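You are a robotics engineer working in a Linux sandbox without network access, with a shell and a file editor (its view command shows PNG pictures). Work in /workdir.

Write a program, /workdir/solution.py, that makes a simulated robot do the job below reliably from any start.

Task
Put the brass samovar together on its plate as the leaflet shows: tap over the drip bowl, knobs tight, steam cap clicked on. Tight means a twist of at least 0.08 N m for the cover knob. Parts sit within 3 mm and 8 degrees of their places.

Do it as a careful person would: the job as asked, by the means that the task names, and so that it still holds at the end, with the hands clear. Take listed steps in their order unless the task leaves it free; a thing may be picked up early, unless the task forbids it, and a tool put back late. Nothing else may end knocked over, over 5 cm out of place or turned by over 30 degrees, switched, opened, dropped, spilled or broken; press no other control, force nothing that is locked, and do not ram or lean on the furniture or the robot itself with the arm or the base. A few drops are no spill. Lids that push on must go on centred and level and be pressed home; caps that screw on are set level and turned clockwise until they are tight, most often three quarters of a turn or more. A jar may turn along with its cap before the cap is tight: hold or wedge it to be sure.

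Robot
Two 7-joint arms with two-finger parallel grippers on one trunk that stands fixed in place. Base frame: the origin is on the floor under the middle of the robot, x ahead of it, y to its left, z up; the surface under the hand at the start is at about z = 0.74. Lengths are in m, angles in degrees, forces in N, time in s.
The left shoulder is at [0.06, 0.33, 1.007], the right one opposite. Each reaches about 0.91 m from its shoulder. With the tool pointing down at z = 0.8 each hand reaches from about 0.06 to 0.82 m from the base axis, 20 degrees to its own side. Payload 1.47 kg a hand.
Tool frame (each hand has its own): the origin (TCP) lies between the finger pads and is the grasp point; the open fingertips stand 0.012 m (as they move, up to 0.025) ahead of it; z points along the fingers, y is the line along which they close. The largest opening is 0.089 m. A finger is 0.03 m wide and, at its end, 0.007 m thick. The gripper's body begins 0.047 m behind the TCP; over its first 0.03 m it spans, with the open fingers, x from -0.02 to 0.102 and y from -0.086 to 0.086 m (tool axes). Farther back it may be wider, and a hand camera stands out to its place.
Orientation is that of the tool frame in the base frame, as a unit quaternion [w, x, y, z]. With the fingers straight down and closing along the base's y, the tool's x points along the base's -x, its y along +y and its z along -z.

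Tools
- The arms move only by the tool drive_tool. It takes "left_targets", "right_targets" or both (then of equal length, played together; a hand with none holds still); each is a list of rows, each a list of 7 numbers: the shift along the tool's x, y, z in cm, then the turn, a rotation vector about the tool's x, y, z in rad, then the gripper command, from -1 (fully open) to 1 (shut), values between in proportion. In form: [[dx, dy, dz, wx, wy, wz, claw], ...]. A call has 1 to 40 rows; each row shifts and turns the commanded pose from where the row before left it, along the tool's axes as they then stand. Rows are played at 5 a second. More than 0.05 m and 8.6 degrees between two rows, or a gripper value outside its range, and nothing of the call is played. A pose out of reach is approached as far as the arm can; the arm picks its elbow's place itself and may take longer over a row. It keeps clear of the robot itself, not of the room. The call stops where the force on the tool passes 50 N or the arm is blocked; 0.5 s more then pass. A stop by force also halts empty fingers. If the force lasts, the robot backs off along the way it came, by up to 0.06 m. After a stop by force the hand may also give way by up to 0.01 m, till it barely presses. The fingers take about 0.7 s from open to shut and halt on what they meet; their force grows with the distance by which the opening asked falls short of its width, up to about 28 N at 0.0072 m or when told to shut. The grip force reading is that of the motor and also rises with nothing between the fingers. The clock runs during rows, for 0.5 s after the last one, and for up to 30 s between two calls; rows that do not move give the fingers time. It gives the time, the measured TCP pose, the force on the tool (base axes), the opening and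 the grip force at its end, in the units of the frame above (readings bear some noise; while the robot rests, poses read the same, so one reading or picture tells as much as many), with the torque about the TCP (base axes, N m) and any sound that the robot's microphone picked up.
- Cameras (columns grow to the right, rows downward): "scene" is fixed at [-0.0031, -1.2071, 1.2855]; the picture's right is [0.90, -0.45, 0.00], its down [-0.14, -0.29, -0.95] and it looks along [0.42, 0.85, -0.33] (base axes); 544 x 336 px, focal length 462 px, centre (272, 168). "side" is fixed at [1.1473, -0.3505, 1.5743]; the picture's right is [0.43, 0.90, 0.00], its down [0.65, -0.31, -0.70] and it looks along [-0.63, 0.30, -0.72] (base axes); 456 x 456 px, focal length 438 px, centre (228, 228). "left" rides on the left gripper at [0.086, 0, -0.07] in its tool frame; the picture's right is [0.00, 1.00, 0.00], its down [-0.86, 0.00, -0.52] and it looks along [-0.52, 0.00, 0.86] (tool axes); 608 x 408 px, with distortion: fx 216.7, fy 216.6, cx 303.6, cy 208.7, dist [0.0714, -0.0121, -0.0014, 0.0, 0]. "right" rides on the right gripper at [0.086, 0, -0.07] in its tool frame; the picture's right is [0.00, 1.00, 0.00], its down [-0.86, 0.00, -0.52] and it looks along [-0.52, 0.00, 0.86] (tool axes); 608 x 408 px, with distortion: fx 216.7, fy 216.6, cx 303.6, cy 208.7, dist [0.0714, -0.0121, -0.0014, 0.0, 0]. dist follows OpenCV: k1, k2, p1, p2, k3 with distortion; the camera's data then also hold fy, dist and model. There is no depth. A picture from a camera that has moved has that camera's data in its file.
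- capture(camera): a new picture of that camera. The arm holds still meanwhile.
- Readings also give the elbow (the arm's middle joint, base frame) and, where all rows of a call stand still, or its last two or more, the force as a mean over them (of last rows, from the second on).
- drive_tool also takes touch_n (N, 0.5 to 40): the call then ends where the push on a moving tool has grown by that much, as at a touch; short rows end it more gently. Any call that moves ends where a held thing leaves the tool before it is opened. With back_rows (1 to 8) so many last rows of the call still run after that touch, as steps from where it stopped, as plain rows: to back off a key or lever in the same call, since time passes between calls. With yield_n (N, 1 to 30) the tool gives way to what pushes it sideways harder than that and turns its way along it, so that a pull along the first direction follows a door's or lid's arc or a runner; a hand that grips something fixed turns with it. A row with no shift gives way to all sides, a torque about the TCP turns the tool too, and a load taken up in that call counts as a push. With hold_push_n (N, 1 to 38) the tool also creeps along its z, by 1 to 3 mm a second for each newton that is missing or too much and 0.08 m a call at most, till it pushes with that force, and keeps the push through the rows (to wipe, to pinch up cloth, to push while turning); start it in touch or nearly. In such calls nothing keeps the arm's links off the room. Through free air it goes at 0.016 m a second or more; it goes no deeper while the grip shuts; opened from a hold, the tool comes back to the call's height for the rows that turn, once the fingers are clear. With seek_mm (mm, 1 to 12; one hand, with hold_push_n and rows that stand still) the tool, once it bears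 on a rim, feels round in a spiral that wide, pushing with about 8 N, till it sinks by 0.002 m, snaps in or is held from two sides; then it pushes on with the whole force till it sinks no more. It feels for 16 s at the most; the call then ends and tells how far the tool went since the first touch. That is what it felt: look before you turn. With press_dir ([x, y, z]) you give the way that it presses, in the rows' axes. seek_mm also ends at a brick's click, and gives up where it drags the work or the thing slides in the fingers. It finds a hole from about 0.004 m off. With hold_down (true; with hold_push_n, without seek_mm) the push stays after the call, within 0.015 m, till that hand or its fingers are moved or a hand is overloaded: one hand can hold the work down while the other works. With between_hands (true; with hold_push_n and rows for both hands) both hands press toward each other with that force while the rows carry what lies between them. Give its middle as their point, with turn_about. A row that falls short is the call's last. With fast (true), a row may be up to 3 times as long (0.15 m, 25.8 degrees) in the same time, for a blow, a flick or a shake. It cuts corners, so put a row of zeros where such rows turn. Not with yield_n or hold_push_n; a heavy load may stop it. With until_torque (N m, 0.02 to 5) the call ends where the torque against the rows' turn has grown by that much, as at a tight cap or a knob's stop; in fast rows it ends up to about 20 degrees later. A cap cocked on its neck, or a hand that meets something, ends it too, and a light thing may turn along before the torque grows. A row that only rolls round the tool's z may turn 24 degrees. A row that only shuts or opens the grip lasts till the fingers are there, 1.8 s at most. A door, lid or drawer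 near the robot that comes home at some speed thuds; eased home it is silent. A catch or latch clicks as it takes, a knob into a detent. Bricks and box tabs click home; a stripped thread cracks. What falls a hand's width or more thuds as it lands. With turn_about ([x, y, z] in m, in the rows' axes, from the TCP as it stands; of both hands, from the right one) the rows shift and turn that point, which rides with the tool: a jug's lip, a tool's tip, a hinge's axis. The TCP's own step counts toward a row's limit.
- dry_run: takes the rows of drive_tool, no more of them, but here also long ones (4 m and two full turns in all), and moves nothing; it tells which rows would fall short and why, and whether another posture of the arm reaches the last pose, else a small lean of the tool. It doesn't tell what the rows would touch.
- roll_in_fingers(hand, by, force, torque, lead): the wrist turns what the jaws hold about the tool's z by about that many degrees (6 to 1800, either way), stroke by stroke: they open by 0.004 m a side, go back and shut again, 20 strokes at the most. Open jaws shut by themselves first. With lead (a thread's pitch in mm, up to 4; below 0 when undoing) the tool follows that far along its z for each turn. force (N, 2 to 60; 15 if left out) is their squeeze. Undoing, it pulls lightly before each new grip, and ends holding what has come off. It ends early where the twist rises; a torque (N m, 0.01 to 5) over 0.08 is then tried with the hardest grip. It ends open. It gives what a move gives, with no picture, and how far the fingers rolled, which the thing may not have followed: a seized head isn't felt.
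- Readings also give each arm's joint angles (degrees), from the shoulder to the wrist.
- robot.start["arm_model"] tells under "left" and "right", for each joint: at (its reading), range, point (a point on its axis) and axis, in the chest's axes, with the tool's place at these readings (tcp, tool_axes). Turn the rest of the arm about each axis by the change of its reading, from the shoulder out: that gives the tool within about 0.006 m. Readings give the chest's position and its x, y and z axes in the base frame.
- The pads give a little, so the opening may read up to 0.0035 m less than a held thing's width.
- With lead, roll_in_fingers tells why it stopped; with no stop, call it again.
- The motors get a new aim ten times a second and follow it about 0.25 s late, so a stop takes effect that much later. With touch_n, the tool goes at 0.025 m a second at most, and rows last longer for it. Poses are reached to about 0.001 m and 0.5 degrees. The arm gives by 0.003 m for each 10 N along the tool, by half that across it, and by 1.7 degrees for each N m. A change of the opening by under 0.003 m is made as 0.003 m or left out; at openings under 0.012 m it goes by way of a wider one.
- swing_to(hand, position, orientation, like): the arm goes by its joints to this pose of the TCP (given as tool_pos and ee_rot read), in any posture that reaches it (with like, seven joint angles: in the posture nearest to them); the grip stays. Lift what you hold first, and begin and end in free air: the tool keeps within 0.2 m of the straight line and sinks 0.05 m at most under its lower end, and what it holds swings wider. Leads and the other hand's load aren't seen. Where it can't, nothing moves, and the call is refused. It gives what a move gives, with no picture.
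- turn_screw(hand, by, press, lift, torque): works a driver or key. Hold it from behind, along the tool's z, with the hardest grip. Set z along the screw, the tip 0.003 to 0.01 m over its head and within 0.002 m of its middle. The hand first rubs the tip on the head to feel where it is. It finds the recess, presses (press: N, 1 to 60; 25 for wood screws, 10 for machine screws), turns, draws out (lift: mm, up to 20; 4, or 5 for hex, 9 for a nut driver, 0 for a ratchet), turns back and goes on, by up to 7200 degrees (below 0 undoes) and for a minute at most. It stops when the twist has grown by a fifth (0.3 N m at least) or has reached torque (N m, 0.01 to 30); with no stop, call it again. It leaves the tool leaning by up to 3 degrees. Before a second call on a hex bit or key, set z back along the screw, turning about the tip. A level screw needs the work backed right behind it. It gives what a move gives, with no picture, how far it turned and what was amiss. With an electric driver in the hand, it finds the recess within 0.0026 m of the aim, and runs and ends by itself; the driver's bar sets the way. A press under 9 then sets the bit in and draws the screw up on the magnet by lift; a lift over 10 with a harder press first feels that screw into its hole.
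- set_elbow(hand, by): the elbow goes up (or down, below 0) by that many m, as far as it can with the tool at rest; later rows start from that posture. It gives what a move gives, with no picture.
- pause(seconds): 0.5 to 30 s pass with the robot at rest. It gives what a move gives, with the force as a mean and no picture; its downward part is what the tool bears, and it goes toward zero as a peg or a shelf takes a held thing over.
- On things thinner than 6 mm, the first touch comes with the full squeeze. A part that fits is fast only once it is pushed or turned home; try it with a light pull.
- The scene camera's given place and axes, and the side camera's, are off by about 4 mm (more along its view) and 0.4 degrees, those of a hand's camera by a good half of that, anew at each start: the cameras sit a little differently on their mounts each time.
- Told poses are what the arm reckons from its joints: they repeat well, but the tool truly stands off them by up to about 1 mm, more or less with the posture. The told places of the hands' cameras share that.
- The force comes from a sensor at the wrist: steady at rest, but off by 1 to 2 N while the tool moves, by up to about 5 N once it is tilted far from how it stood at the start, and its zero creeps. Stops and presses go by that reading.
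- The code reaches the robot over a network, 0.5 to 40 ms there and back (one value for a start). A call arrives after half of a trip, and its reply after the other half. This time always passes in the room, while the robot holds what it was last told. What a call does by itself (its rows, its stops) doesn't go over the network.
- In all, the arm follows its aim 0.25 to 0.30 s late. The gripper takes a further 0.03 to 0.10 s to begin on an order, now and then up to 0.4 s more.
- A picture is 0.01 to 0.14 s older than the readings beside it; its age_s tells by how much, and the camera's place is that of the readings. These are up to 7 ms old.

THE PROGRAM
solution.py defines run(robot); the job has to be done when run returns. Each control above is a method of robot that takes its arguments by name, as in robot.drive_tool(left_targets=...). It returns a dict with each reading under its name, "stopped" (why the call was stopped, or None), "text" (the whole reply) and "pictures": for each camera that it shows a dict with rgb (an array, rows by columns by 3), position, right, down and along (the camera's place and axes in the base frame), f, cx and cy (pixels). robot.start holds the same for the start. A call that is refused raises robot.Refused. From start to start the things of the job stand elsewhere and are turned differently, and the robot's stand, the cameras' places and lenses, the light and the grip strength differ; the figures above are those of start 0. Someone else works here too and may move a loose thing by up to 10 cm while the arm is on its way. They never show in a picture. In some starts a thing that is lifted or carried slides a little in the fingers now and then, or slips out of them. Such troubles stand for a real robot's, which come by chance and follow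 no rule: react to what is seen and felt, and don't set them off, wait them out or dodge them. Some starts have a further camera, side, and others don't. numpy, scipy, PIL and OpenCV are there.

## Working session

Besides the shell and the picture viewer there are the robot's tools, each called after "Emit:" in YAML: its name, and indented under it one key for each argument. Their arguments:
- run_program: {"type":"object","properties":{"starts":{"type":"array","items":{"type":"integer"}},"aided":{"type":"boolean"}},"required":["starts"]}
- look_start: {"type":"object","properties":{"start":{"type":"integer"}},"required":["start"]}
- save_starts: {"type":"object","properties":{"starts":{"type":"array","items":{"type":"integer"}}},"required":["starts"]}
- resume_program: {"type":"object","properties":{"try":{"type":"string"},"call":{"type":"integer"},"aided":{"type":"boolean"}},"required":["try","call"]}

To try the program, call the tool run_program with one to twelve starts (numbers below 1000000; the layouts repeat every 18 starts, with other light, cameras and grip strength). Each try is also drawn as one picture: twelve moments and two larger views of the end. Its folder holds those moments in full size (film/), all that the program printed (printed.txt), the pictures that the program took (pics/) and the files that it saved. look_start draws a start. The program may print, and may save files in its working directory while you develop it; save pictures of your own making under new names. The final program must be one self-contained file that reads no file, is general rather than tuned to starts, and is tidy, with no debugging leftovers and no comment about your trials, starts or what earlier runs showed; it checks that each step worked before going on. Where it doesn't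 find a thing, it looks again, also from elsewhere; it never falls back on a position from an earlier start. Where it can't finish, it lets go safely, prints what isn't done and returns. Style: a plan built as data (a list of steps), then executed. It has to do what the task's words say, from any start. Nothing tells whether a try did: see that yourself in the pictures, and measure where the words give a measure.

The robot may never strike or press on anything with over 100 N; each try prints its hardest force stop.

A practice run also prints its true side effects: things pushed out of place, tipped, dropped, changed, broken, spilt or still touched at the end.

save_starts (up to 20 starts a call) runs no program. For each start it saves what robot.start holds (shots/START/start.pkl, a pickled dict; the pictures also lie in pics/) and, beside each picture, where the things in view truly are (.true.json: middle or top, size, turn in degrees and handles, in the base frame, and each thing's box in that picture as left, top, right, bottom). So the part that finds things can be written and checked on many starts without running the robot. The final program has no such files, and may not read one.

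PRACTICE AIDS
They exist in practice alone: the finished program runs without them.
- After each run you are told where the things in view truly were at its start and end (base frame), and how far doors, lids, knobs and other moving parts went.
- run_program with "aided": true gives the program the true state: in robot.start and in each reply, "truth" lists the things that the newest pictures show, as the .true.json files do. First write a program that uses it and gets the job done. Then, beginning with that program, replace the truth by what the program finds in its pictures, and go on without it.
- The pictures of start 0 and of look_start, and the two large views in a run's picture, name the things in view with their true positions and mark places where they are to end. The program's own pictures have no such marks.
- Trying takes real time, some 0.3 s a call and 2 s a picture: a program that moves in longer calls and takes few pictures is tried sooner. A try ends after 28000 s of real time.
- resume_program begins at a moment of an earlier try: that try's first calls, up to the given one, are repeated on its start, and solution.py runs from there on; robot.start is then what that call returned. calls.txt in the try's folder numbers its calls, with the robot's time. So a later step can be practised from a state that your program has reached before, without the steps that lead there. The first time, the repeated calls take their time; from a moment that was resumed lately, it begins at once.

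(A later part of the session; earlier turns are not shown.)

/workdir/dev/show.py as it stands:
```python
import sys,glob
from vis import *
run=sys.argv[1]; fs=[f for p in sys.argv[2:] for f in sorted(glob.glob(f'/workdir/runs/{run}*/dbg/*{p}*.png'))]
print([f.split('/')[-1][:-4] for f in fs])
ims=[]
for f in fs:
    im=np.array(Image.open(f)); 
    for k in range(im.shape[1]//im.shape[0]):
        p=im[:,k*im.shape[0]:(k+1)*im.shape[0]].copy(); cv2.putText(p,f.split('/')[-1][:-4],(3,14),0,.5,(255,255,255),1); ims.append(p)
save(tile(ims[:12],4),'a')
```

```bash
cd /workdir/dev; cat > lg.sh <<'E'
#!/bin/bash
# usage: lg.sh run [from] [to] : compact log
awk -v a=${2:-0} -v b=${3:-99999} '$1+0>0{n=$1+0} n>=a&&n<=b' /workdir/runs/$1*/log.txt | grep -v ' capture ' | sed -e 's/ r[0-9]* / /; s/swing_to/sw/; s/drive_tool/dr/; s/, /,/g; s/  */ /g; s/-0\.0,/0,/g; s/0\.0,/0,/g; s/ M \[[^]]*\]/&/' | cut -c1-${W:-200}
E
chmod +x lg.sh; ./lg.sh 024 208 250; python3 show.py 024 sight
```

```text
209 t367.5 sw right [0.2801,-0.3601,1.1399] [-5,-47,-1,126,-1,100,-7] F [-0.4,0,0.1] M [-0.03,-0.06,0.0] gap 0.058 0.0 
210 t370.6 sw left [0.5546,0.4609,0.8354] [0,14,-3,133,-88,40,87] F [0.3,0.5,0.1] M [-0.08,0.03,-0.03] gap 0.058 0.0 
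 # examine tube 1 [1. 0.96] true-mine [ 0.7 -1.4 0.8] tilt 90/89.7 yaw 90.0/40.3
 # plan tube 1 LAY-BY [-0.06 0.3 0.02] tilt 90 6 left 10.9
212 t375.0 dr left 1x[0,0,0,0,0,-0.0] c-0.12 [0.5547,0.461,0.8354] F [0.5,0.4,-0.1] M [-0.05,0.05,0.0] gap 0.05 0.0 
213 t379.3 sw left [0.6283,0.5526,0.819] [-15,34,-3,98,-18,46,-95] F [0.5,0.1,0.2] M [-0.04,0.08,0.01] gap 0.05 0.1 
 # near tube 1 left (0,0,85) lean 15 in part 105
215 t380.3 dr left 2x[0.02,0,2.3,0,0,-0.0] c-0.12 [0.6281,0.5596,0.7969] F [0.5,-0.1,0.3] M [-0.01,0.08,0.0] gap 0.05 0.1 
216 t382.1 dr left 6x[0,0,2.7,0,0,0.0] c-0.12 {'touch_n': 4} [0.6282,0.5661,0.7703] F [0.6,-0.4,0.6] M [0.01,0.09,0.01] gap 0.05 0.1 
217 t383.5 dr left 1x[0,0,0,0,0,0.0] c1.00 [0.6284,0.566,0.7706] F [0.9,-0.3,0.2] M [0.08,0.06,-0.02] gap 0.0389 27.6 
218 t385.1 dr left 5x[-1.05,0,-3.86,0,0,0.0] c1.00 [0.6281,0.5661,0.8101] F [0.5,0,-1.5] M [0,0.07,0.0] gap 0.0389 27.9 
219 t386.1 sw left [0.6281,0.5547,0.8525] [-16,31,-2,96,-18,50,-96] F [0.6,0,-1.2] M [-0.01,0.09,0.0] gap 0.0389 27.5 
220 t389.7 sw left [0.4768,0.2597,0.8125] [6,10,-2,132,19,47,50] F [0.3,0.3,-1.6] M [-0.07,0.08,-0.01] gap 0.0389 27.9 
 # sight tube 1 [0.78 1. ] true-mine [0.1 0.4 0.2] tilt 90/90.2 yaw 240.0/15.8
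222 t390.7 dr left 1x[-0.06,0.01,-0.01,0,-0.01,-0.0] c1.00 [0.477,0.26,0.8124] F [0.5,0.1,-1.3] M [-0.04,0.1,-0.02] gap 0.0389 28.5 
223 t392.6 dr left 7x[0.73,0.01,2.7,0,0,0.0] c1.00 {'touch_n': 3} [0.4761,0.2601,0.7845] F [0.4,0,-0.9] M [-0.01,0.06,-0.01] gap 0.0389 27.5 
 # lower True [-0.5 0.4 2. ]
224 t393.6 dr left 1x[0,0,0,0,0,0.0] c-0.12 [0.4766,0.2601,0.7847] F [0.7,-0.2,0.1] M [0.03,0.11,-0.03] gap 0.0504 0.1 
225 t394.9 dr left 4x[0,0,-5.0,0,0,0.0] c-0.12 [0.4834,0.2714,0.8331] F [0,-0.4,-0.1] M [0.05,0.02,-0.02] gap 0.0504 0.1 
226 t396.3 sw left [0.4986,0.2978,0.9095] [-3,8,-2,117,21,71,45] F [0.4,-0.4,-0.3] M [0.03,0.08,-0.04] gap 0.0504 0.0 
 # examine tube 1 [1. 0.91] true-mine [ 0.3 -0.2 0. ] tilt 90/90.0 yaw 240.0/-18.0
 # plan tube 1 seat 45 right 6.8
228 t398.6 sw left [0.2802,0.36,1.14] [-5,-46,-1,126,-1,101,-6] F [0.3,-0.1,0.2] M [0,0.05,-0.01] gap 0.0504 0.1 
229 t399.5 dr right 1x[0,0,0,0,0,-0.0] c-0.12 [0.28,-0.3598,1.1397] F [0.1,0.5,-0.1] M [-0.09,0.02,0.0] gap 0.05 0.1 
230 t401.3 sw right [0.5071,-0.1356,1.0475] [19,-10,5,119,-1,56,-6] F [0.1,-0.1,0.6] M [-0.03,0.05,0.01] gap 0.05 0.1 
231 t403.6 sw right [0.4416,0.1997,0.8652] [45,27,9,112,-2,12,-5] F [0.4,0,0.1] M [-0.03,0.05,0.02] gap 0.05 0.0 
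232 t405.2 sw right [0.4429,0.2028,0.8248] [46,32,8,111,-3,7,-5] F [0.7,-0.2,0.1] M [0.01,0.08,0.05] gap 0.05 0.2 
 # near tube 1 right (0,0,118) lean 30 in part 60
234 t406.3 dr right 2x[0.04,-0.01,2.33,0,0.01,-0.0] c-0.12 [0.4491,0.214,0.8056] F [0.8,0,0.5] M [-0.03,0.1,0.05] gap 0.05 0.1 
235 t408.1 dr right 6x[0,0,2.7,0,0,-0.0] c-0.12 {'touch_n': 4} [0.4555,0.2253,0.7807] F [0.6,-0.1,-0.1] M [0,0.08,0.05] gap 0.05 0.0 
236 t409.5 dr right 1x[0,0,0,0,0,0.0] c1.00 [0.4561,0.2251,0.7816] F [1.0,-0.2,0.2] M [-0.03,0.1,0.03] gap 0.0383 27.5 
237 t411.0 dr right 5x[2.02,0,-3.45,0,0,-0.0] c1.00 [0.4557,0.2247,0.821] F [0.9,-0.1,-1.2] M [-0.09,0.16,0.06] gap 0.0383 27.7 
238 t412.8 sw right [0.5273,0.199,1.1489] [42,18,5,82,15,41,33] F [0.4,0,-2.0] M [0.01,0.1,0.06] gap 0.0383 27.8 
239 t414.9 sw right [0.6299,0.0198,1.0591] [12,24,6,88,64,63,78] F [1.0,0,-1.8] M [-0.01,0.07,0.12] gap 0.0383 27.1 
240 t417.6 sw left [0.4852,0.3388,1.13] [14,-26,4,129,-47,67,-69] F [1.0,0.2,0.1] M [-0.06,0.12,0.05] gap 0.0504 0.1 
241 t420.3 sw left [0.5063,0.0083,1.0231] [27,-6,16,132,-92,33,-131] F [0.4,-0.1,0.1] M [-0.03,0.05,0.0] gap 0.0504 0.1 
242 t421.9 sw left [0.542,0.0053,1.0017] [26,1,15,127,-99,32,-127] F [0.4,-0.5,-0.1] M [-0.01,0.03,0.05] gap 0.0504 0.0 
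 # sight tube 1 [0.67 0.57] true-mine [-0. 0.3 0.5] tilt 1/0.9 yaw 75.0/89.6 true-mine [-0.3 -0.5 -0.5] tilt 0/0.2 yaw 0.0/0.3
245 t423.8 sw left [0.5058,0.0081,1.0226] [27,-6,16,132,-92,33,-131] F [0.5,-0.3,0.1] M [-0.01,0.06,0.02] gap 0.0504 0.1 
246 t425.9 sw left [0.4842,0.3392,1.1332] [11,-26,7,129,-47,67,-69] F [0.4,0.1,0.2] M [-0.05,0.05,0.01] gap 0.0504 0.2 
247 t427.8 sw left [0.28,0.3599,1.14] [-5,-47,-1,126,-1,100,-6] F [0.7,-0.1,-0.2] M [0.01,0.11,-0.01] gap 0.0504 0.0 
248 t428.5 dr right 1x[-0.13,-0.02,0.07,-0.01,0.01,0.01] c1.00 [0.6302,0.0214,1.0597] F [0.5,0.3,-1.4] M [-0.05,0.03,0.07] gap 0.0383 28.1 
249 t434.7 dr right 33x[11.34,-0.02,6.56,0,0,0.0] c1.00 {'touch_n': 3} [0.6295,0.0218,0.9414] F [0.8,0,-0.2] M [0.04,0.01,0.08] gap 0.0383 28.2 stopped in row 28 (right hand): the force on the tool ch
 TEXT []
250 t436.0 dr right 7x[1.14,-0.03,0.61,0,0,0.0] c1.00 {'touch_n': 6} [0.6295,0.0221,0.9414] F [0.9,0.2,0.1] M [0.06,0.03,0.11] gap 0.0383 27.7 stopped in row 4 (right hand): the force on the tool chan
 TEXT []
['221_sight_tube', '244_sight_tube', '254_sight_tube', '260_sight_tube', '267_sight_tube', '274_sight_tube', '281_sight_tube']
```

View /workdir/v/a.png

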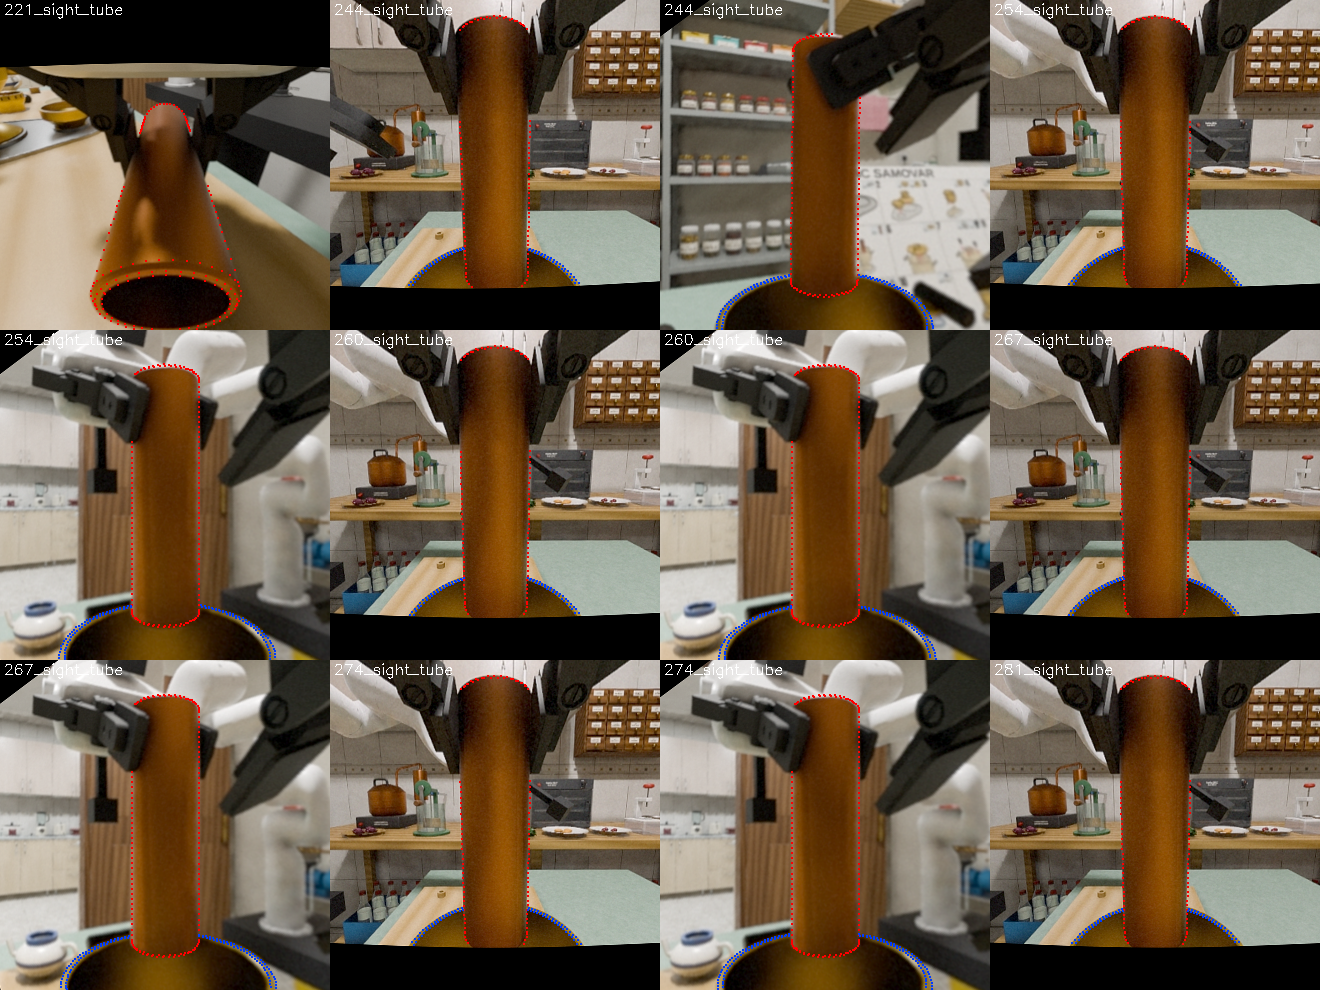

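```bash
cd /workdir; ls; wc -l src/*; ls runs | tail -8; cd dev; ./lg.sh 024 250 | head -80
```

```text
dev
pics
runs
shots
show_true.py
solution.py
src
src_bak1
start0
v
   298 src/a_geometry.py
   163 src/b_parts.py
   127 src/c_hand.py
   216 src/d_views.py
    84 src/e_room.py
   269 src/f_finding.py
   313 src/g_arm.py
   223 src/h_holds.py
   160 src/i_survey.py
    51 src/j_plan.py
   278 src/k_mover.py
   240 src/l_fitter.py
  2422 total
018_start8
019_start8
020_start8
021_start8
022_start8
023_start8
024_start8
kin
250 t436.0 dr right 7x[1.14,-0.03,0.61,0,0,0.0] c1.00 {'touch_n': 6} [0.6295,0.0221,0.9414] F [0.9,0.2,0.1] M [0.06,0.03,0.11] gap 0.0383 27.7 stopped in row 4 (right hand): the force on the tool chan
 TEXT []
251 t439.6 dr right 15x[-10.18,-0.01,-5.98,0,0,0.0] c1.00 [0.6297,0.0207,1.0595] F [0.9,-0.2,-2.1] M [0.06,0.07,0.11] gap 0.0383 28.0 
 # lower False [ -0.2 -1. 126. ]
252 t442.2 sw left [0.6197,0.1221,1.001] [-4,33,6,83,57,89,-4] F [0.6,-0.3,0.0] M [0.01,0.05,-0.09] gap 0.0504 0.1 
 # sight tube 1 [0.64 0.59] true-mine [-0.1 0.6 0.3] tilt 0/0.2 yaw 74.0/89.3 true-mine [ 0.5 -0.2 -0.6] tilt 0/0.2 yaw 0.0/0.4
255 t443.7 dr right 1x[-0.02,0.06,0,0,0,-0.0] c1.00 [0.6294,0.0204,1.0599] F [1.0,-0.5,-2.0] M [0.07,0.08,0.13] gap 0.0383 27.7 
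256 t449.8 dr right 33x[11.35,0,6.54,0,0,0.0] c1.00 {'touch_n': 3} [0.6293,0.0216,0.9413] F [0.8,0.2,-0.1] M [0.03,0.03,0.1] gap 0.0383 27.8 stopped in row 28 (right hand): the force on the tool chang
 TEXT []
257 t451.1 dr right 7x[1.11,0.01,0.62,0,0,-0.0] c1.00 {'touch_n': 6} [0.6293,0.0216,0.9413] F [0.8,0,0.0] M [0.06,0.03,0.11] gap 0.0383 27.7 stopped in row 4 (right hand): the force on the tool change
 TEXT []
258 t454.7 dr right 15x[-10.23,0.02,-5.93,0,0,-0.0] c1.00 [0.6295,0.0199,1.0597] F [0.9,-0.3,-1.9] M [0.04,0.06,0.12] gap 0.0383 27.5 
 # lower False [ 0.5 -1.5 126.1]
 # sight tube 1 [0.69 0.6 ] true-mine [0.2 0.2 0.7] tilt 0/0.2 yaw 74.0/89.0 true-mine [ 0.6 0.2 -0.7] tilt 0/0.2 yaw 0.0/0.3
261 t456.7 dr right 1x[0,-0.01,-0.02,0,0,0.0] c1.00 [0.6293,0.0202,1.0596] F [1.0,-0.4,-2.0] M [0.07,0.07,0.12] gap 0.0383 28.6 
262 t457.4 dr right 1x[0,-0.1,0,0,0,-0.0] c1.00 [0.63,0.0195,1.0591] F [0.7,-0.2,-1.9] M [0.04,0.05,0.09] gap 0.0383 28.0 
263 t462.7 dr right 33x[11.33,0,6.58,0,0,0.0] c1.00 {'touch_n': 3} [0.6299,0.0216,0.9516] F [0.5,-0.4,-2.6] M [0.12,0.04,0.06] gap 0.0383 27.7 stopped in row 24 (right hand): the force on the tool cha
 TEXT []
264 t465.2 dr right 12x[2.0,-0.04,1.12,0,0,-0.0] c1.00 {'touch_n': 6} [0.6302,0.0216,0.9413] F [0.9,-0.2,-0.3] M [0.05,0.15,0.17] gap 0.0383 27.6 stopped in row 10 (right hand): the force on the tool 
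 TEXT []
265 t468.7 dr right 15x[-10.23,-0.02,-5.96,0,0,0.0] c1.00 [0.6306,0.0204,1.0593] F [1.0,0.1,-1.7] M [0,0.08,0.12] gap 0.0383 27.4 
 # lower False [ 1.4 -0.5 125.6]
 # sight tube 1 [0.7 0.6] true-mine [ 0.3 -0.1 0.1] tilt 0/0.2 yaw 74.0/89.0 true-mine [ 0.5 0.3 -0.6] tilt 0/0.2 yaw 0.0/0.4
268 t470.5 dr right 1x[0.01,0.09,0.01,0,0,-0.0] c1.00 [0.6289,0.0206,1.0595] F [1.0,0.1,-1.8] M [0.01,0.07,0.14] gap 0.0383 27.7 
269 t471.2 dr right 1x[0,0.1,0,0,0,0.0] c1.00 [0.629,0.0205,1.0593] F [0.9,0.2,-2.0] M [0.02,0.06,0.12] gap 0.0383 28.4 
270 t477.2 dr right 33x[11.34,0.01,6.57,0,0,0.0] c1.00 {'touch_n': 3} [0.6288,0.0211,0.9413] F [1.1,0,-0.1] M [0.1,0.02,0.12] gap 0.0383 27.6 stopped in row 27 (right hand): the force on the tool chan
 TEXT []
271 t478.6 dr right 7x[1.09,0.04,0.66,0,0,-0.0] c1.00 {'touch_n': 6} [0.6285,0.0208,0.9413] F [1.2,0.1,0.1] M [0.07,0.05,0.11] gap 0.0383 28.0 stopped in row 4 (right hand): the force on the tool chan
 TEXT []
272 t482.1 dr right 15x[-10.26,0,-5.87,0,0,-0.0] c1.00 [0.6284,0.0212,1.059] F [0.9,0.2,-1.7] M [-0.02,0.05,0.1] gap 0.0383 27.8 
 # lower False [ -1. -0.2 125.5]
 # sight tube 1 [0.69 0.6 ] true-mine [-0.6 -0. -0.4] tilt 0/0.3 yaw 74.0/88.9 true-mine [ 0.3 0.7 -0.6] tilt 0/0.2 yaw 0.0/0.0
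275 t483.9 dr right 1x[0.01,-0.03,-0.06,0,0,0.0] c1.00 [0.6289,0.0205,1.059] F [1.0,0.2,-1.9] M [-0.01,0.08,0.13] gap 0.0383 27.9 
276 t484.6 dr right 1x[-0.05,0,0.09,0,0,0.0] c1.00 [0.6282,0.0213,1.0585] F [1.4,0.1,-1.9] M [0.01,0.1,0.18] gap 0.0383 27.7 
277 t490.7 dr right 33x[11.3,-0.01,6.62,0,0,-0.0] c1.00 {'touch_n': 3} [0.6291,0.0225,0.9416] F [1.2,-0.2,-0.3] M [-0.01,0.02,0.11] gap 0.0383 27.6 stopped in row 28 (right hand): the force on the too
 TEXT []
278 t492.1 dr right 7x[1.14,0.04,0.58,0,0,-0.0] c1.00 {'touch_n': 6} [0.6288,0.0221,0.9415] F [1.1,-0.3,-0.2] M [0.08,0.04,0.14] gap 0.0383 27.8 stopped in row 5 (right hand): the force on the tool ch
 TEXT []
279 t495.7 dr right 15x[-10.2,0.02,-6.0,0,0,0.0] c1.00 [0.6282,0.0221,1.0598] F [0.9,0.2,-2.1] M [0.02,0.06,0.1] gap 0.0383 27.9 
 # lower False [ -0.6 1.5 126. ]
 # sight tube 1 [0.68 0.6 ] true-mine [-0.3 0.3 -0.1] tilt 0/0.1 yaw 75.0/89.0 true-mine [ 0.6 1. -0.6] tilt 0/0.1 yaw 0.0/0.1
282 t497.4 dr right 1x[0.07,0.02,-0.11,0,0,-0.0] c1.00 [0.6281,0.0209,1.0599] F [0.9,-0.2,-1.9] M [0.03,0.07,0.12] gap 0.0383 28.2 
283 t498.2 dr right 1x[0.05,0,-0.09,0,0,0.0] c1.00 [0.6284,0.0194,1.0592] F [1.0,0.1,-1.7] M [-0.02,0.08,0.13] gap 0.0383 27.7 
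284 t504.4 dr right 33x[11.31,-0.01,6.61,0,0,-0.0] c1.00 {'touch_n': 3} [0.6285,0.021,0.9415] F [1.9,0.6,0.2] M [0.1,-0.03,0.14] gap 0.0383 28.2 stopped in row 29 (right hand): the force on the tool c
 TEXT []
285 t505.9 dr right 7x[1.18,0,0.51,-0.01,0,-0.0] c1.00 {'touch_n': 6} [0.6284,0.0209,0.9415] F [1.2,0.4,0.5] M [0.04,0.06,0.12] gap 0.0383 27.8 stopped in row 5 (right hand): the force on the tool cha
 TEXT []
286 t509.4 dr right 15x[-10.14,-0.01,-6.09,0,0,0.0] c1.00 [0.6285,0.0194,1.0609] F [0.8,0,-1.7] M [0,0.06,0.11] gap 0.0383 27.9 
 # lower False [ -0.3 -2. 127.1]
 # SETBACK the tube 1 would not go in
== end
```

```bash
cd /workdir/src; wc -c *; cat b_parts.py j_plan.py l_fitter.py
```

```text
 13175 a_geometry.py
  8155 b_parts.py
  7216 c_hand.py
 11931 d_views.py
  4139 e_room.py
 15211 f_finding.py
 14881 g_arm.py
 12750 h_holds.py
  8187 i_survey.py
  2336 j_plan.py
 14430 k_mover.py
 11060 l_fitter.py
123471 total
# ---------------------------------------------------------------- the parts (millimetres)
# Each stands on its origin as it does in the finished samovar, whose tap points along -x.

FLAT_IN_YZ = pose(np.array([[0, 0, 1], [1, 0, 0], [0, 1, 0.0]]))
FLAT_IN_XZ = pose(np.array([[1, 0, 0], [0, 0, -1], [0, 1, 0.0]]))


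def mirrored(half):
    return half + [(a, -b) for a, b in half[::-1]]


def rods(colour, radius, corners):
    return [rod(colour, radius, a, b) for a, b in zip(corners, corners[1:])]


def side_socket(frame):
    walls = [((-11.5, 11.5), (68.3, 71)), ((-11.5, 11.5), (59, 62.7)),
             ((-11.5, -9.3), (62.7, 68.3)), ((9.3, 11.5), (62.7, 68.3))]
    return [box('brass', xs, ys, (85.4, 106), frame) for xs, ys in walls]


PLATE = Shape(
    Solid('steel', mirrored([(69.6, 14.5), (59.2, 42), (40.2, 63.5), (17, 76.3), (-10.9, 80.9), (-39.3, 76.4),
                             (-130.1, 50.8), (-144.5, 42.9), (-158.7, 26.9), (-165.4, 9.5)]), (0, 3.6)),
    rod('steel', 49.4, (0, 0, 3.6), (0, 0, 7.7), 46.4), rod('steel', 26.3, (-110, 0, 3.6), (-110, 0, 7.7), 22.5))
FOOT = Shape(Solid('brass', [(0, 0), (45, 0), (45, 7.6), (33, 13), (24, 19.7), (24, 36), (27, 50), (21.9, 50),
                             (20.6, 48.4), (20.6, 37), (0, 37)]))
BOWL = Shape(Solid('brass', [(0, 0), (21.4, 0), (21.4, 5), (19, 8), (36, 20), (36, 34), (32.8, 34), (32.8, 22.3),
                             (19, 7), (0, 7)]))
TANK = Shape(
    Solid('brass', [(0, 0), (20, 0), (20, 12), (27, 12), (44, 23), (54.3, 35.4), (59.8, 54.8), (59.8, 125), (57, 125),
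                    (57, 55), (51, 36), (41, 27), (29, 23.7), (22, 23.7), (20.7, 22.4), (20.7, 14), (0, 14)]),
    *side_socket(turn(Z, 0)), *side_socket(turn(Z, 180)),
    rod('brass', 5.8, (-56, 0, 44.7), (-80, 0, 44.7)), rod('brass', 9.4, (-89, 0, 35.7), (-89, 0, 57.7), 6.6),
    *rods('brass', 3.9, [(-98, 0, 45.2), (-109.4, 0, 42.7), (-112.3, 0, 28.3)]))
HANDLE = Shape(
    Solid('brass', [(-1.7, 0), (1.7, 0), (1.7, 21.6), (16, 21.8), (16, 25.4), (-1.7, 25.4)], (-7.7, 7.7), FLAT_IN_XZ),
    Solid('black', [(0, -25), (4.4, -25), (6.6, -22.9), (6.6, 22.9), (4.4, 25), (0, 25)], None, placed(20.7, 0, 26.6, Y)))
LEVER = Shape(
    Solid('brass', [(0, 0), (4.9, 0), (4.9, 17.8), (8, 17.8), (8, 21.3), (0, 21.3)]),
    Solid('brass', [(3, 20.5), (14.9, 33), (11, 44), (0, 50), (-11, 44), (-14.9, 33), (-3, 20.5)], (-2.7, 2.7), FLAT_IN_YZ))
TUBE = Shape(Solid('copper', [(16.6, 0), (18.3, 0), (19.8, 1.5), (19.8, 138.5), (18.3, 140), (16.6, 140)]))
COVER = Shape(
    Solid('brass', [(20.4, 7.5), (52, 5), (52, 0), (56.3, 0), (56.3, 5), (61, 5), (61, 8), (24.7, 10.5), (24.7, 23),
                    (20.4, 23)]),
    rod('steel', 2.4, (0, 46.5, 9), (0, 46.5, 20.3)), rod('steel', 2.4, (0, -46.5, 9), (0, -46.5, 20.3)),
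    rod('brass', 4.9, (-43.3, 0, 9), (-43.3, 0, 17.1)))
CAP = Shape(Solid('steel', [(0, 9), (5.3, 9), (5.3, 1.5), (6.3, 0), (8.5, 0), (8.5, 16), (2.9, 21), (0, 21)]))
KNOB = Shape(Solid('black', [(0, 12), (3.3, 12), (3.3, 0), (6.3, 0), (6.3, 12.2), (10.5, 15.9), (10.5, 25.8),
                             (6.8, 30), (0, 30)]))
CROWN = Shape(Solid('brass', [(20.5, 0), (24, 0), (24, 11.4), (30, 23.2), (30, 36), (27.7, 36), (26.5, 34.5),
                              (26.5, 26), (16.8, 26), (16.8, 12), (20.5, 12)]))
POT = Shape(
    Solid('white', [(0, 0), (25.5, 0), (25.5, 6), (31.4, 13), (37, 20), (40, 27), (41, 34), (40.6, 40), (38.6, 45.5),
                    (33.4, 52), (25.6, 58.5), (19.9, 58.5), (34, 45), (37, 34), (32, 20), (22, 9), (0, 9)]),
    rod('blue', 25.6, (0, 0, 58.5), (0, 0, 68), 19.9), rod('blue', 41.3, (0, 0, 31), (0, 0, 37), 39),
    *rods('white', 5, [(0, 39, 28.2), (0, 53.7, 36.5), (0, 62.1, 59.1)]),
    *rods('white', 4, [(0, -34, 50), (0, -56, 52), (0, -64, 42), (0, -57, 31), (0, -39, 25)]))
LID = Shape(Solid('white', [(0, 0), (19, 0), (19, 7), (24, 7), (24, 10), (7, 16.1), (0, 16.1)]),
            Solid('blue', [(0, 16.1), (6.1, 16.1), (7.4, 27.8), (3.9, 31), (0, 31)]))
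BOARD = Shape(box('wood', (-170, 170), (-440, 440), (-12, 0)),
              box('wood', (-13, 13), (384, 394), (0, 19)), box('wood', (-13, 13), (-394, -384), (0, 19)),
              rod('wood', 16.5, (100, 380, 0), (100, 380, 15)), rod('wood', 11, (-100, 380, 0), (-100, 380, 17)),
              rod('wood', 26, (85, 217, 0), (85, 217, 9), 21))
LEAFLET = Shape(Solid('white', [(-96, 0), (96, 0), (56, 265)], (-210, 210), FLAT_IN_XZ))
PAD = Shape(box('black', (-15, 15), (0, 7.3), (-12, 0)), box('black', (-15.5, 15.5), (0, 13), (-45, -11)),
            box('black', (-10, 10), (1, 24), (-70, -45)))


@dataclass(eq=False)
class Kind:
    """A sort of thing. cue: the colour that gives it away; turns: how many alike ways it has about its z (0: any);
    tilts: the leans about its y in which it may lie; body: so many of its first solids are round about z."""
    name: str
    shape: Shape
    cue: str
    turns: int
    tilts: tuple = (0,)
    body: int = 0

    @cached_property
    def core(self):
        """The same without what sticks out from its round body."""
        if not self.body:
            return self
        return Kind(self.name, Shape(*self.shape.solids[:self.body]), self.cue, 0, self.tilts)

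    @cached_property
    def skin(self):
        return self.shape.skin(max(0.004, self.shape.radius / 7))[0]

    @cached_property
    def rests(self):
        """The orientations in which to look for it."""
        found = []
        for tilt in self.tilts:
            period = 360 if tilt % 180 else 360 // (self.turns or 360)
            found += [turn(Z, yaw) @ turn(Y, tilt) for yaw in range(0, period, 15)]
        return np.array(found)

    @cached_property
    def symmetries(self):
        return np.array([turn(Z, angle) for angle in range(0, 360, 360 // (self.turns or 24))])

    @cache
    def outline(self, number):
        """Forty-eight of its edge points and their directions, as seen from this one of the COMPASS directions."""
        eye = self.shape.middle + COMPASS[number] * (0.25 + self.shape.radius)
        points, ways = self.shape.edges(eye, self.shape.radius / 14)
        length = np.linalg.norm(np.cross(ways, COMPASS[number]), axis=1) * self.shape.boldness(points, ways, eye)
        chosen = np.searchsorted(np.cumsum(length), (np.arange(48) + 0.5) / 48 * length.sum())
        return points[chosen], ways[chosen]


def spread_directions(count):
    height = 1 - (2 * np.arange(count) + 1) / count
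    angle = np.arange(count) * np.pi * (3 - np.sqrt(5))
    width = np.sqrt(1 - height ** 2)
    return np.stack([width * np.cos(angle), width * np.sin(angle), height], 1)


COMPASS = spread_directions(200)


@dataclass(eq=False)
class Thing:
    """at: its pose, or None while that is not known; last: the pose that it had before it was lost."""
    name: str
    kind: Kind
    at: np.ndarray = None
    last: np.ndarray = None

    @property
    def middle(self):
        return apply(self.at, self.kind.shape.middle)

    def marks(self, below=np.inf):
        """Some thirty points spread over it, up to this height in its own frame."""
        skin = self.kind.skin[self.kind.skin[:, 2] < below]
        return apply(self.at, skin[::len(skin) // 30 + 1])

    def lose(self):
        if self.at is not None:
            self.last, self.at = self.at, None


KINDS = {kind.name: kind for kind in (
    Kind('board', BOARD, 'wood', 1),
    Kind('leaflet', LEAFLET, 'white', 1),
    Kind('pad', PAD, 'black', 1),
    Kind('plate', PLATE, 'steel', 1),
    Kind('foot', FOOT, 'brass', 0, (0, 113, 180)),
    Kind('bowl', BOWL, 'brass', 0, (0, 30, 180)),
    Kind('tank', TANK, 'brass', 1, (0, 43, 90), 1),
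    Kind('handle', HANDLE, 'black', 1, (0, 22, 43, 63, 90, 120, 145, 160, 200, 270, 325)),
    Kind('lever', LEVER, 'brass', 2, (0, 85)),
    Kind('tube', TUBE, 'copper', 0, (0, 90)),
    Kind('cover', COVER, 'brass', 1, (0, 160), 1),
    Kind('cap', CAP, 'steel', 0, (0, 90, 130)),
    Kind('knob', KNOB, 'black', 0, (0, 70, 90, 130, 180)),
    Kind('crown', CROWN, 'brass', 0, (0, 29, 80, 180)),
    Kind('pot', POT, 'blue', 1, (0, 45, 100), 3),
    Kind('lid', LID, 'blue', 0, (0, 25, 130)))}
# ---------------------------------------------------------------- the plan

@dataclass(eq=False)
class Seat:
    """Where a part goes. at: its pose on the base. In millimetres: depth, how far it sinks in; lift, from how high
    it comes; short, how far above the seat it is let go; proud, how far above it stays until pressed or turned.
    push: the force (N) with which it may be helped in; guide: what it has to go over, if not the base."""
    part: str
    base: str
    at: np.ndarray
    depth: float
    lift: float
    short: float = 0
    proud: float = 0
    push: float = 0
    guide: str = None


SEATS = {
    'foot': Seat('foot', 'plate', placed(0, 0, 3.6), 4.5, 20, push=8),
    'drip bowl': Seat('bowl', 'plate', placed(-110, 0, 3.6), 4.5, 20, push=6),
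    'tank': Seat('tank', 'foot', placed(0, 0, 38), 12, 28, push=5),
    'tap lever': Seat('lever', 'tank', placed(-89, 0, 40.5), 18, 32, short=5),
    'left handle': Seat('handle', 'tank', placed(0, 65.5, 88.4) @ turn(Z, 90), 17.6, 32),
    'right handle': Seat('handle', 'tank', placed(0, -65.5, 88.4) @ turn(Z, -90), 17.6, 32),
    'fire tube': Seat('tube', 'tank', placed(0, 0, 14), 10, 126, push=6),
    'cover': Seat('cover', 'tank', placed(0, 0, 120), 5, 46, push=6, guide='fire tube'),
    'steam cap': Seat('cap', 'cover', placed(-43.3, 0, 9.7), 7.6, 21, proud=2.2),
    'left knob': Seat('knob', 'cover', placed(0, 46.5, 9.4), 11, 24, proud=4.9),
    'right knob': Seat('knob', 'cover', placed(0, -46.5, 9.4), 11, 24, proud=4.9),
    'crown': Seat('crown', 'fire tube', placed(0, 0, 128), 12, 26, push=6),
    'teapot': Seat('pot', 'crown', placed(0, 0, 26), 10, 24, push=5),
    'teapot top': Seat('lid', 'teapot', placed(0, 0, 61), 7, 20, push=4)}

# Each step is a method of the Fitter and its arguments.
PLAN = [('survey',), ('clear',),
        ('put', 'foot'), ('put', 'drip bowl'),
        ('put', 'tank'),
        ('put', 'tap lever'), ('put', 'left handle'), ('put', 'right handle'),
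        ('put', 'fire tube'),
        ('put', 'cover'),
        ('put', 'steam cap'), ('click', 'steam cap'),
        ('put', 'left knob'), ('put', 'right knob'), ('tighten', 'left knob'), ('tighten', 'right knob'),
        ('put', 'crown'),
        ('put', 'teapot'),
        ('put', 'teapot top'),
        ('inspect',)]

TRIES = 6
PITCH = 0.8 * MM
TIGHT = 0.08
# ---------------------------------------------------------------- the steps of the plan

class Fitter(Mover):
    """Carries out the plan. done: the steps that have been carried out and still hold."""

    def __init__(self, robot):
        super().__init__(robot)
        self.done = set()

    # ---- putting a part in its seat

    def choose(self, seat):
        """The loose part that goes most easily to a seat, and the arm that is to look at it."""
        for thing in self.loose:
            if thing.at is None and thing not in self.room.missing:
                with suppress(Setback):
                    self.find(thing)
        free = [t for t in self.loose if t.kind.name == seat.part and t not in self.seated.values()]
        if all(thing.at is None for thing in free):
            self.find(free[0])
        free = sorted((t for t in free if t.at is not None), key=lambda t: distance(t.at, self.goal(seat)))
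        if distance(free[0].at, self.goal(seat)) < 0.04:
            free = free[:1]
        found = [(way, thing) for thing in free for way in self.transfers(thing, seat)[:1]]
        if not found:
            return free[0], None
        way, thing = min(found, key=lambda pair: pair[0].cost)
        return thing, way.arm

    def advance(self, thing, seat, arm=None):
        """Take a thing to its seat, or else to a lay-by; views of it if it is in its seat."""
        there, views = self.examine(thing, arm)
        if not there:
            thing.lose()
            views = self.find(thing)
        stop, ways = self.plan(thing, seat)
        way = self.take(thing, ways, views)
        watching = self.place(way.arm, stop)
        self.let_go(way.arm, way.hold.gap)
        return [arm.view() for arm in (way.arm, way.arm.other)[:1 + watching]] if stop is seat else None

    def clear(self):
        """Move the parts that lie on the plate or behind it, where the samovar will bar the way to them."""
        for thing in self.loose:
            if thing.at is not None and thing.kind.name not in ('foot', 'bowl', 'tank'):
                x, y, _ = apply(inverse(self.plate.at), thing.middle)
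                if abs(y) < SHADOW and x > 0 or self.plate.kind.shape.distance(np.array([(x, y, 0)]))[0] < 0.02:
                    self.advance(thing, None)

    def put(self, name):
        seat = SEATS[name]
        thing, arm = self.choose(seat)
        self.link.sounds.clear()
        for _ in range(5):
            if views := self.advance(thing, seat, arm):
                self.check(name, thing, views, seat.proud)
                self.seated[name] = thing
                return
        raise Setback(f'the {thing.name} could not be brought into a useful position')

    def sits(self, thing, goal, views):
        """Fit a part to these views; whether they show it at the goal pose."""
        others = self.room.known()
        if thing.kind.body:
            spin_about_axis(thing, views, others, 8)
        fit({thing: belief((0.001, 0.001, 0.0015), (1, 1, 2))}, views, others)
        thing.at = nearest_alike(thing.kind, thing.at, goal)
        off = inverse(goal) @ thing.at
        return (np.linalg.norm(off[:3, 3]) < 0.003 and tilt_of(off) < 6.5 and abs(heading(off[:3, 0])) < 5
                and borne_out(thing, views, others) > 0.25)

    def check(self, name, thing, views, proud):
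        """Make sure that a part is in its seat, with a closer look in case of doubt."""
        goal, before = shift(Z * proud * MM) @ self.goal(SEATS[name]), thing.at
        if not self.sits(thing, goal, views):
            thing.at, views = before, []
            for arm in self.arms:
                views += self.look(arm, thing.marks(), 0.12 + 1.2 * thing.kind.shape.radius, (25, 40, 10, 60), views, [thing])
            track(thing, belief(0.002, 4), views, self.room.known())
            if not self.sits(thing, goal, views):
                raise Setback(f'the {name} is not in its seat')
        thing.at = shift(Z * (goal - thing.at)[2, 3]) @ align(thing.at[:3, 2], Z, thing.middle) @ thing.at

    # ---- the steam cap

    def clicked(self):
        return any('snap' in sound or 'click' in sound for sound in self.link.sounds)

    def click(self, name):
        """Press the cap home, with the shut fingers' tips where they reach it, a little harder each time until it clicks."""
        cap = self.seated[name]
        for hold in PRESS:
            if ways := [way for arm in self.arms for way in holds_in_place(arm, cap, hold)[0]]:
                break
        else:
            raise Setback(f'no way to press the {name}')
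        ways.sort(key=lambda way: way.cost + self.staleness(way) + way.arm.effort(way.back))
        self.park(ways[0].arm.other)
        way = self.come_near(cap, ways)
        arm = way.arm
        self.close_in(cap, way)
        free, start = arm.reading('wrist_force')[2], arm.tool
        if hold.width:
            arm.grip(hold.width * MM)
        for _ in range(18):
            if self.clicked() or arm.reading('wrist_force')[2] - free > 20 or distance(arm.tool, start) > 0.007:
                break
            arm.glide(shift(-Z * 0.001) @ arm.aim)
        arm.unload()
        self.let_go(arm, hold.gap)
        arm.set_gap(0.03)
        if not self.clicked():
            raise Setback(f'the {name} did not click')
        self.check(name, cap, [arm.view()], 0)

    # ---- the knobs

    def tighten(self, name):
        """Screw a knob down with one hand while the other one holds the cover by its cap or its other knob."""
        knob = self.seated[name]
        anchors = [t for t in self.seated.values() if t.kind.name in STEADY and t is not knob]
        standing, knob.at = knob.at, shift(Z * (self.goal(SEATS[name]) - knob.at)[2, 3]) @ knob.at
        for arm in self.arms:
            arm.set_gap(0.029)
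        found = [twist for arm in self.arms for twist in twists(arm, knob, anchors)]
        knob.at = standing
        if not found:
            raise Setback(f'no way to turn the {name}')
        _, way, angle, anchor, steady = min(found, key=lambda t: t[0] + self.staleness(t[1]) + self.staleness(t[4]))
        arm = way.arm
        self.park(arm)
        self.come_near(anchor, [steady])
        self.come_near(knob, [way])
        self.refit(anchor)
        self.close_in(anchor, steady)
        arm.other.grip(steady.hold.width * MM)
        self.refit(knob)
        knob.at = shift(Z * (way.at - knob.at)[2, 3]) @ knob.at
        self.close_in(knob, way)
        twist = self.wind(arm, knob.middle, angle)
        self.let_go(arm, TWIST.gap)
        self.let_go(arm.other, steady.hold.gap)
        if twist < 1.2 * TIGHT:
            knob.at = standing
            raise Setback(f'the {name} did not get tight')
        self.check(name, knob, [arm.view(), arm.other.view()], 0)

    def refit(self, thing):
        """Fit a small upright part on the cover to both cameras' views."""
        fit({thing: belief((0.001, 0.001, 0.001), 0.05)}, [arm.view() for arm in self.arms], self.room.known())

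    def wind(self, arm, axis, angle):
        """Turn what lies between the fingers clockwise about the upright through axis, in strokes of this angle,
        until it is tight; the twist that it took."""
        start = arm.aim
        step = 20 if start[2, 2] < -0.9999 else 8

        def arc(first, last, step):
            angles = np.linspace(first, last, int(abs(last - first) / step) + 2)[1:]
            return np.array([shift(-Z * PITCH * a / 360) @ turn(Z, -a, axis) @ start for a in angles])

        def reopen():
            reached = (heading(start[:3, 1]) - heading(arm.aim[:3, 1]) + 10) % 360 - 10
            arm.set_gap(TWIST.gap)
            if distance(arm.aim, arc(0, reached, step)[-1]) > 1e-5:
                arm.glide(arc(0, reached, step)[-1])
            if arm.drive(arc(reached, 0, step * 1.07)):
                raise Setback('the hand was stopped beside the knob')

        def twist():
            arm.drive(np.array([arm.aim] * 3))
            return (arm.reading('moment') + np.cross(arm.tool[:3, 3] - axis, arm.reading('wrist_force')))[2]

        felt = [0]
        for _ in range(int(9 * 360 / angle)):
            arm.grip(TWIST.width * MM)
            stopped = arm.drive(arc(0, angle, step), until_torque=0.05)
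            reopen()
            if stopped:
                arm.grip(TWIST.width * MM)
                slack, felt = twist(), []
                for tool in arc(0, min(angle, 60), 4):
                    arm.drive(tool[None])
                    felt.append(twist() - slack)
                    if np.mean(felt[-2:]) > 1.7 * TIGHT:
                        break
                if np.mean(felt[-2:]) > 1.2 * TIGHT:
                    break
                reopen()
        return np.mean(felt[-2:])

    # ---- the whole

    def inspect(self):
        """Look the samovar over from both sides. What has left its seat is to be put there anew."""
        parts = {name: thing for name, thing in self.seated.items() if name in SEATS}
        points, views = np.concatenate([thing.marks()[::3] for thing in (self.plate, *parts.values())]), []
        for arm in self.arms:
            views += self.look(arm, points, 0.2 + 0.4 * np.ptp(points[:, 2]), (30, 45, 15), views, [self.plate, *parts.values()])
        if borne_out(self.plate, views, self.room.known()) < 0.25:
            self.find_plate(views)
        for name, thing in reversed(parts.items()):
            if borne_out(thing, views, self.room.known()) > 0.25:
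                continue
            try:
                self.check(name, thing, views, (thing.at - self.goal(SEATS[name]))[2, 3] / MM)
            except Setback as setback:
                if any(name in (SEATS[other].base, SEATS[other].guide) for other in self.seated if other in SEATS):
                    print(f'{setback}, and other parts rest on it')
                else:
                    print(setback)
                    del self.seated[name]
                    self.done -= {step for step in self.done if name in step}

    def work(self, plan):
        """Carry out the steps in their order, each with some tries; the steps that are left undone."""
        tries = Counter()
        while left := [step for step in plan if step not in self.done]:
            step = left[0]
            if tries[step] == TRIES:
                break
            tries[step] += 1
            try:
                getattr(self, step[0])(*step[1:])
                if all(earlier in self.done for earlier in plan[:plan.index(step)]):
                    self.done.add(step)
                self.tried.clear()
            except Setback as setback:
                print(f"{' '.join(step)}: {setback}")
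                self.withdraw()
                if plan[0] in self.done:
                    with suppress(Setback):
                        self.inspect()
        self.withdraw()
        return left


def run(robot):
    left = Fitter(robot).work(PLAN)
    print('Not done: ' + ', '.join(' '.join(step) for step in left) if left else 'The samovar is put together.')
```

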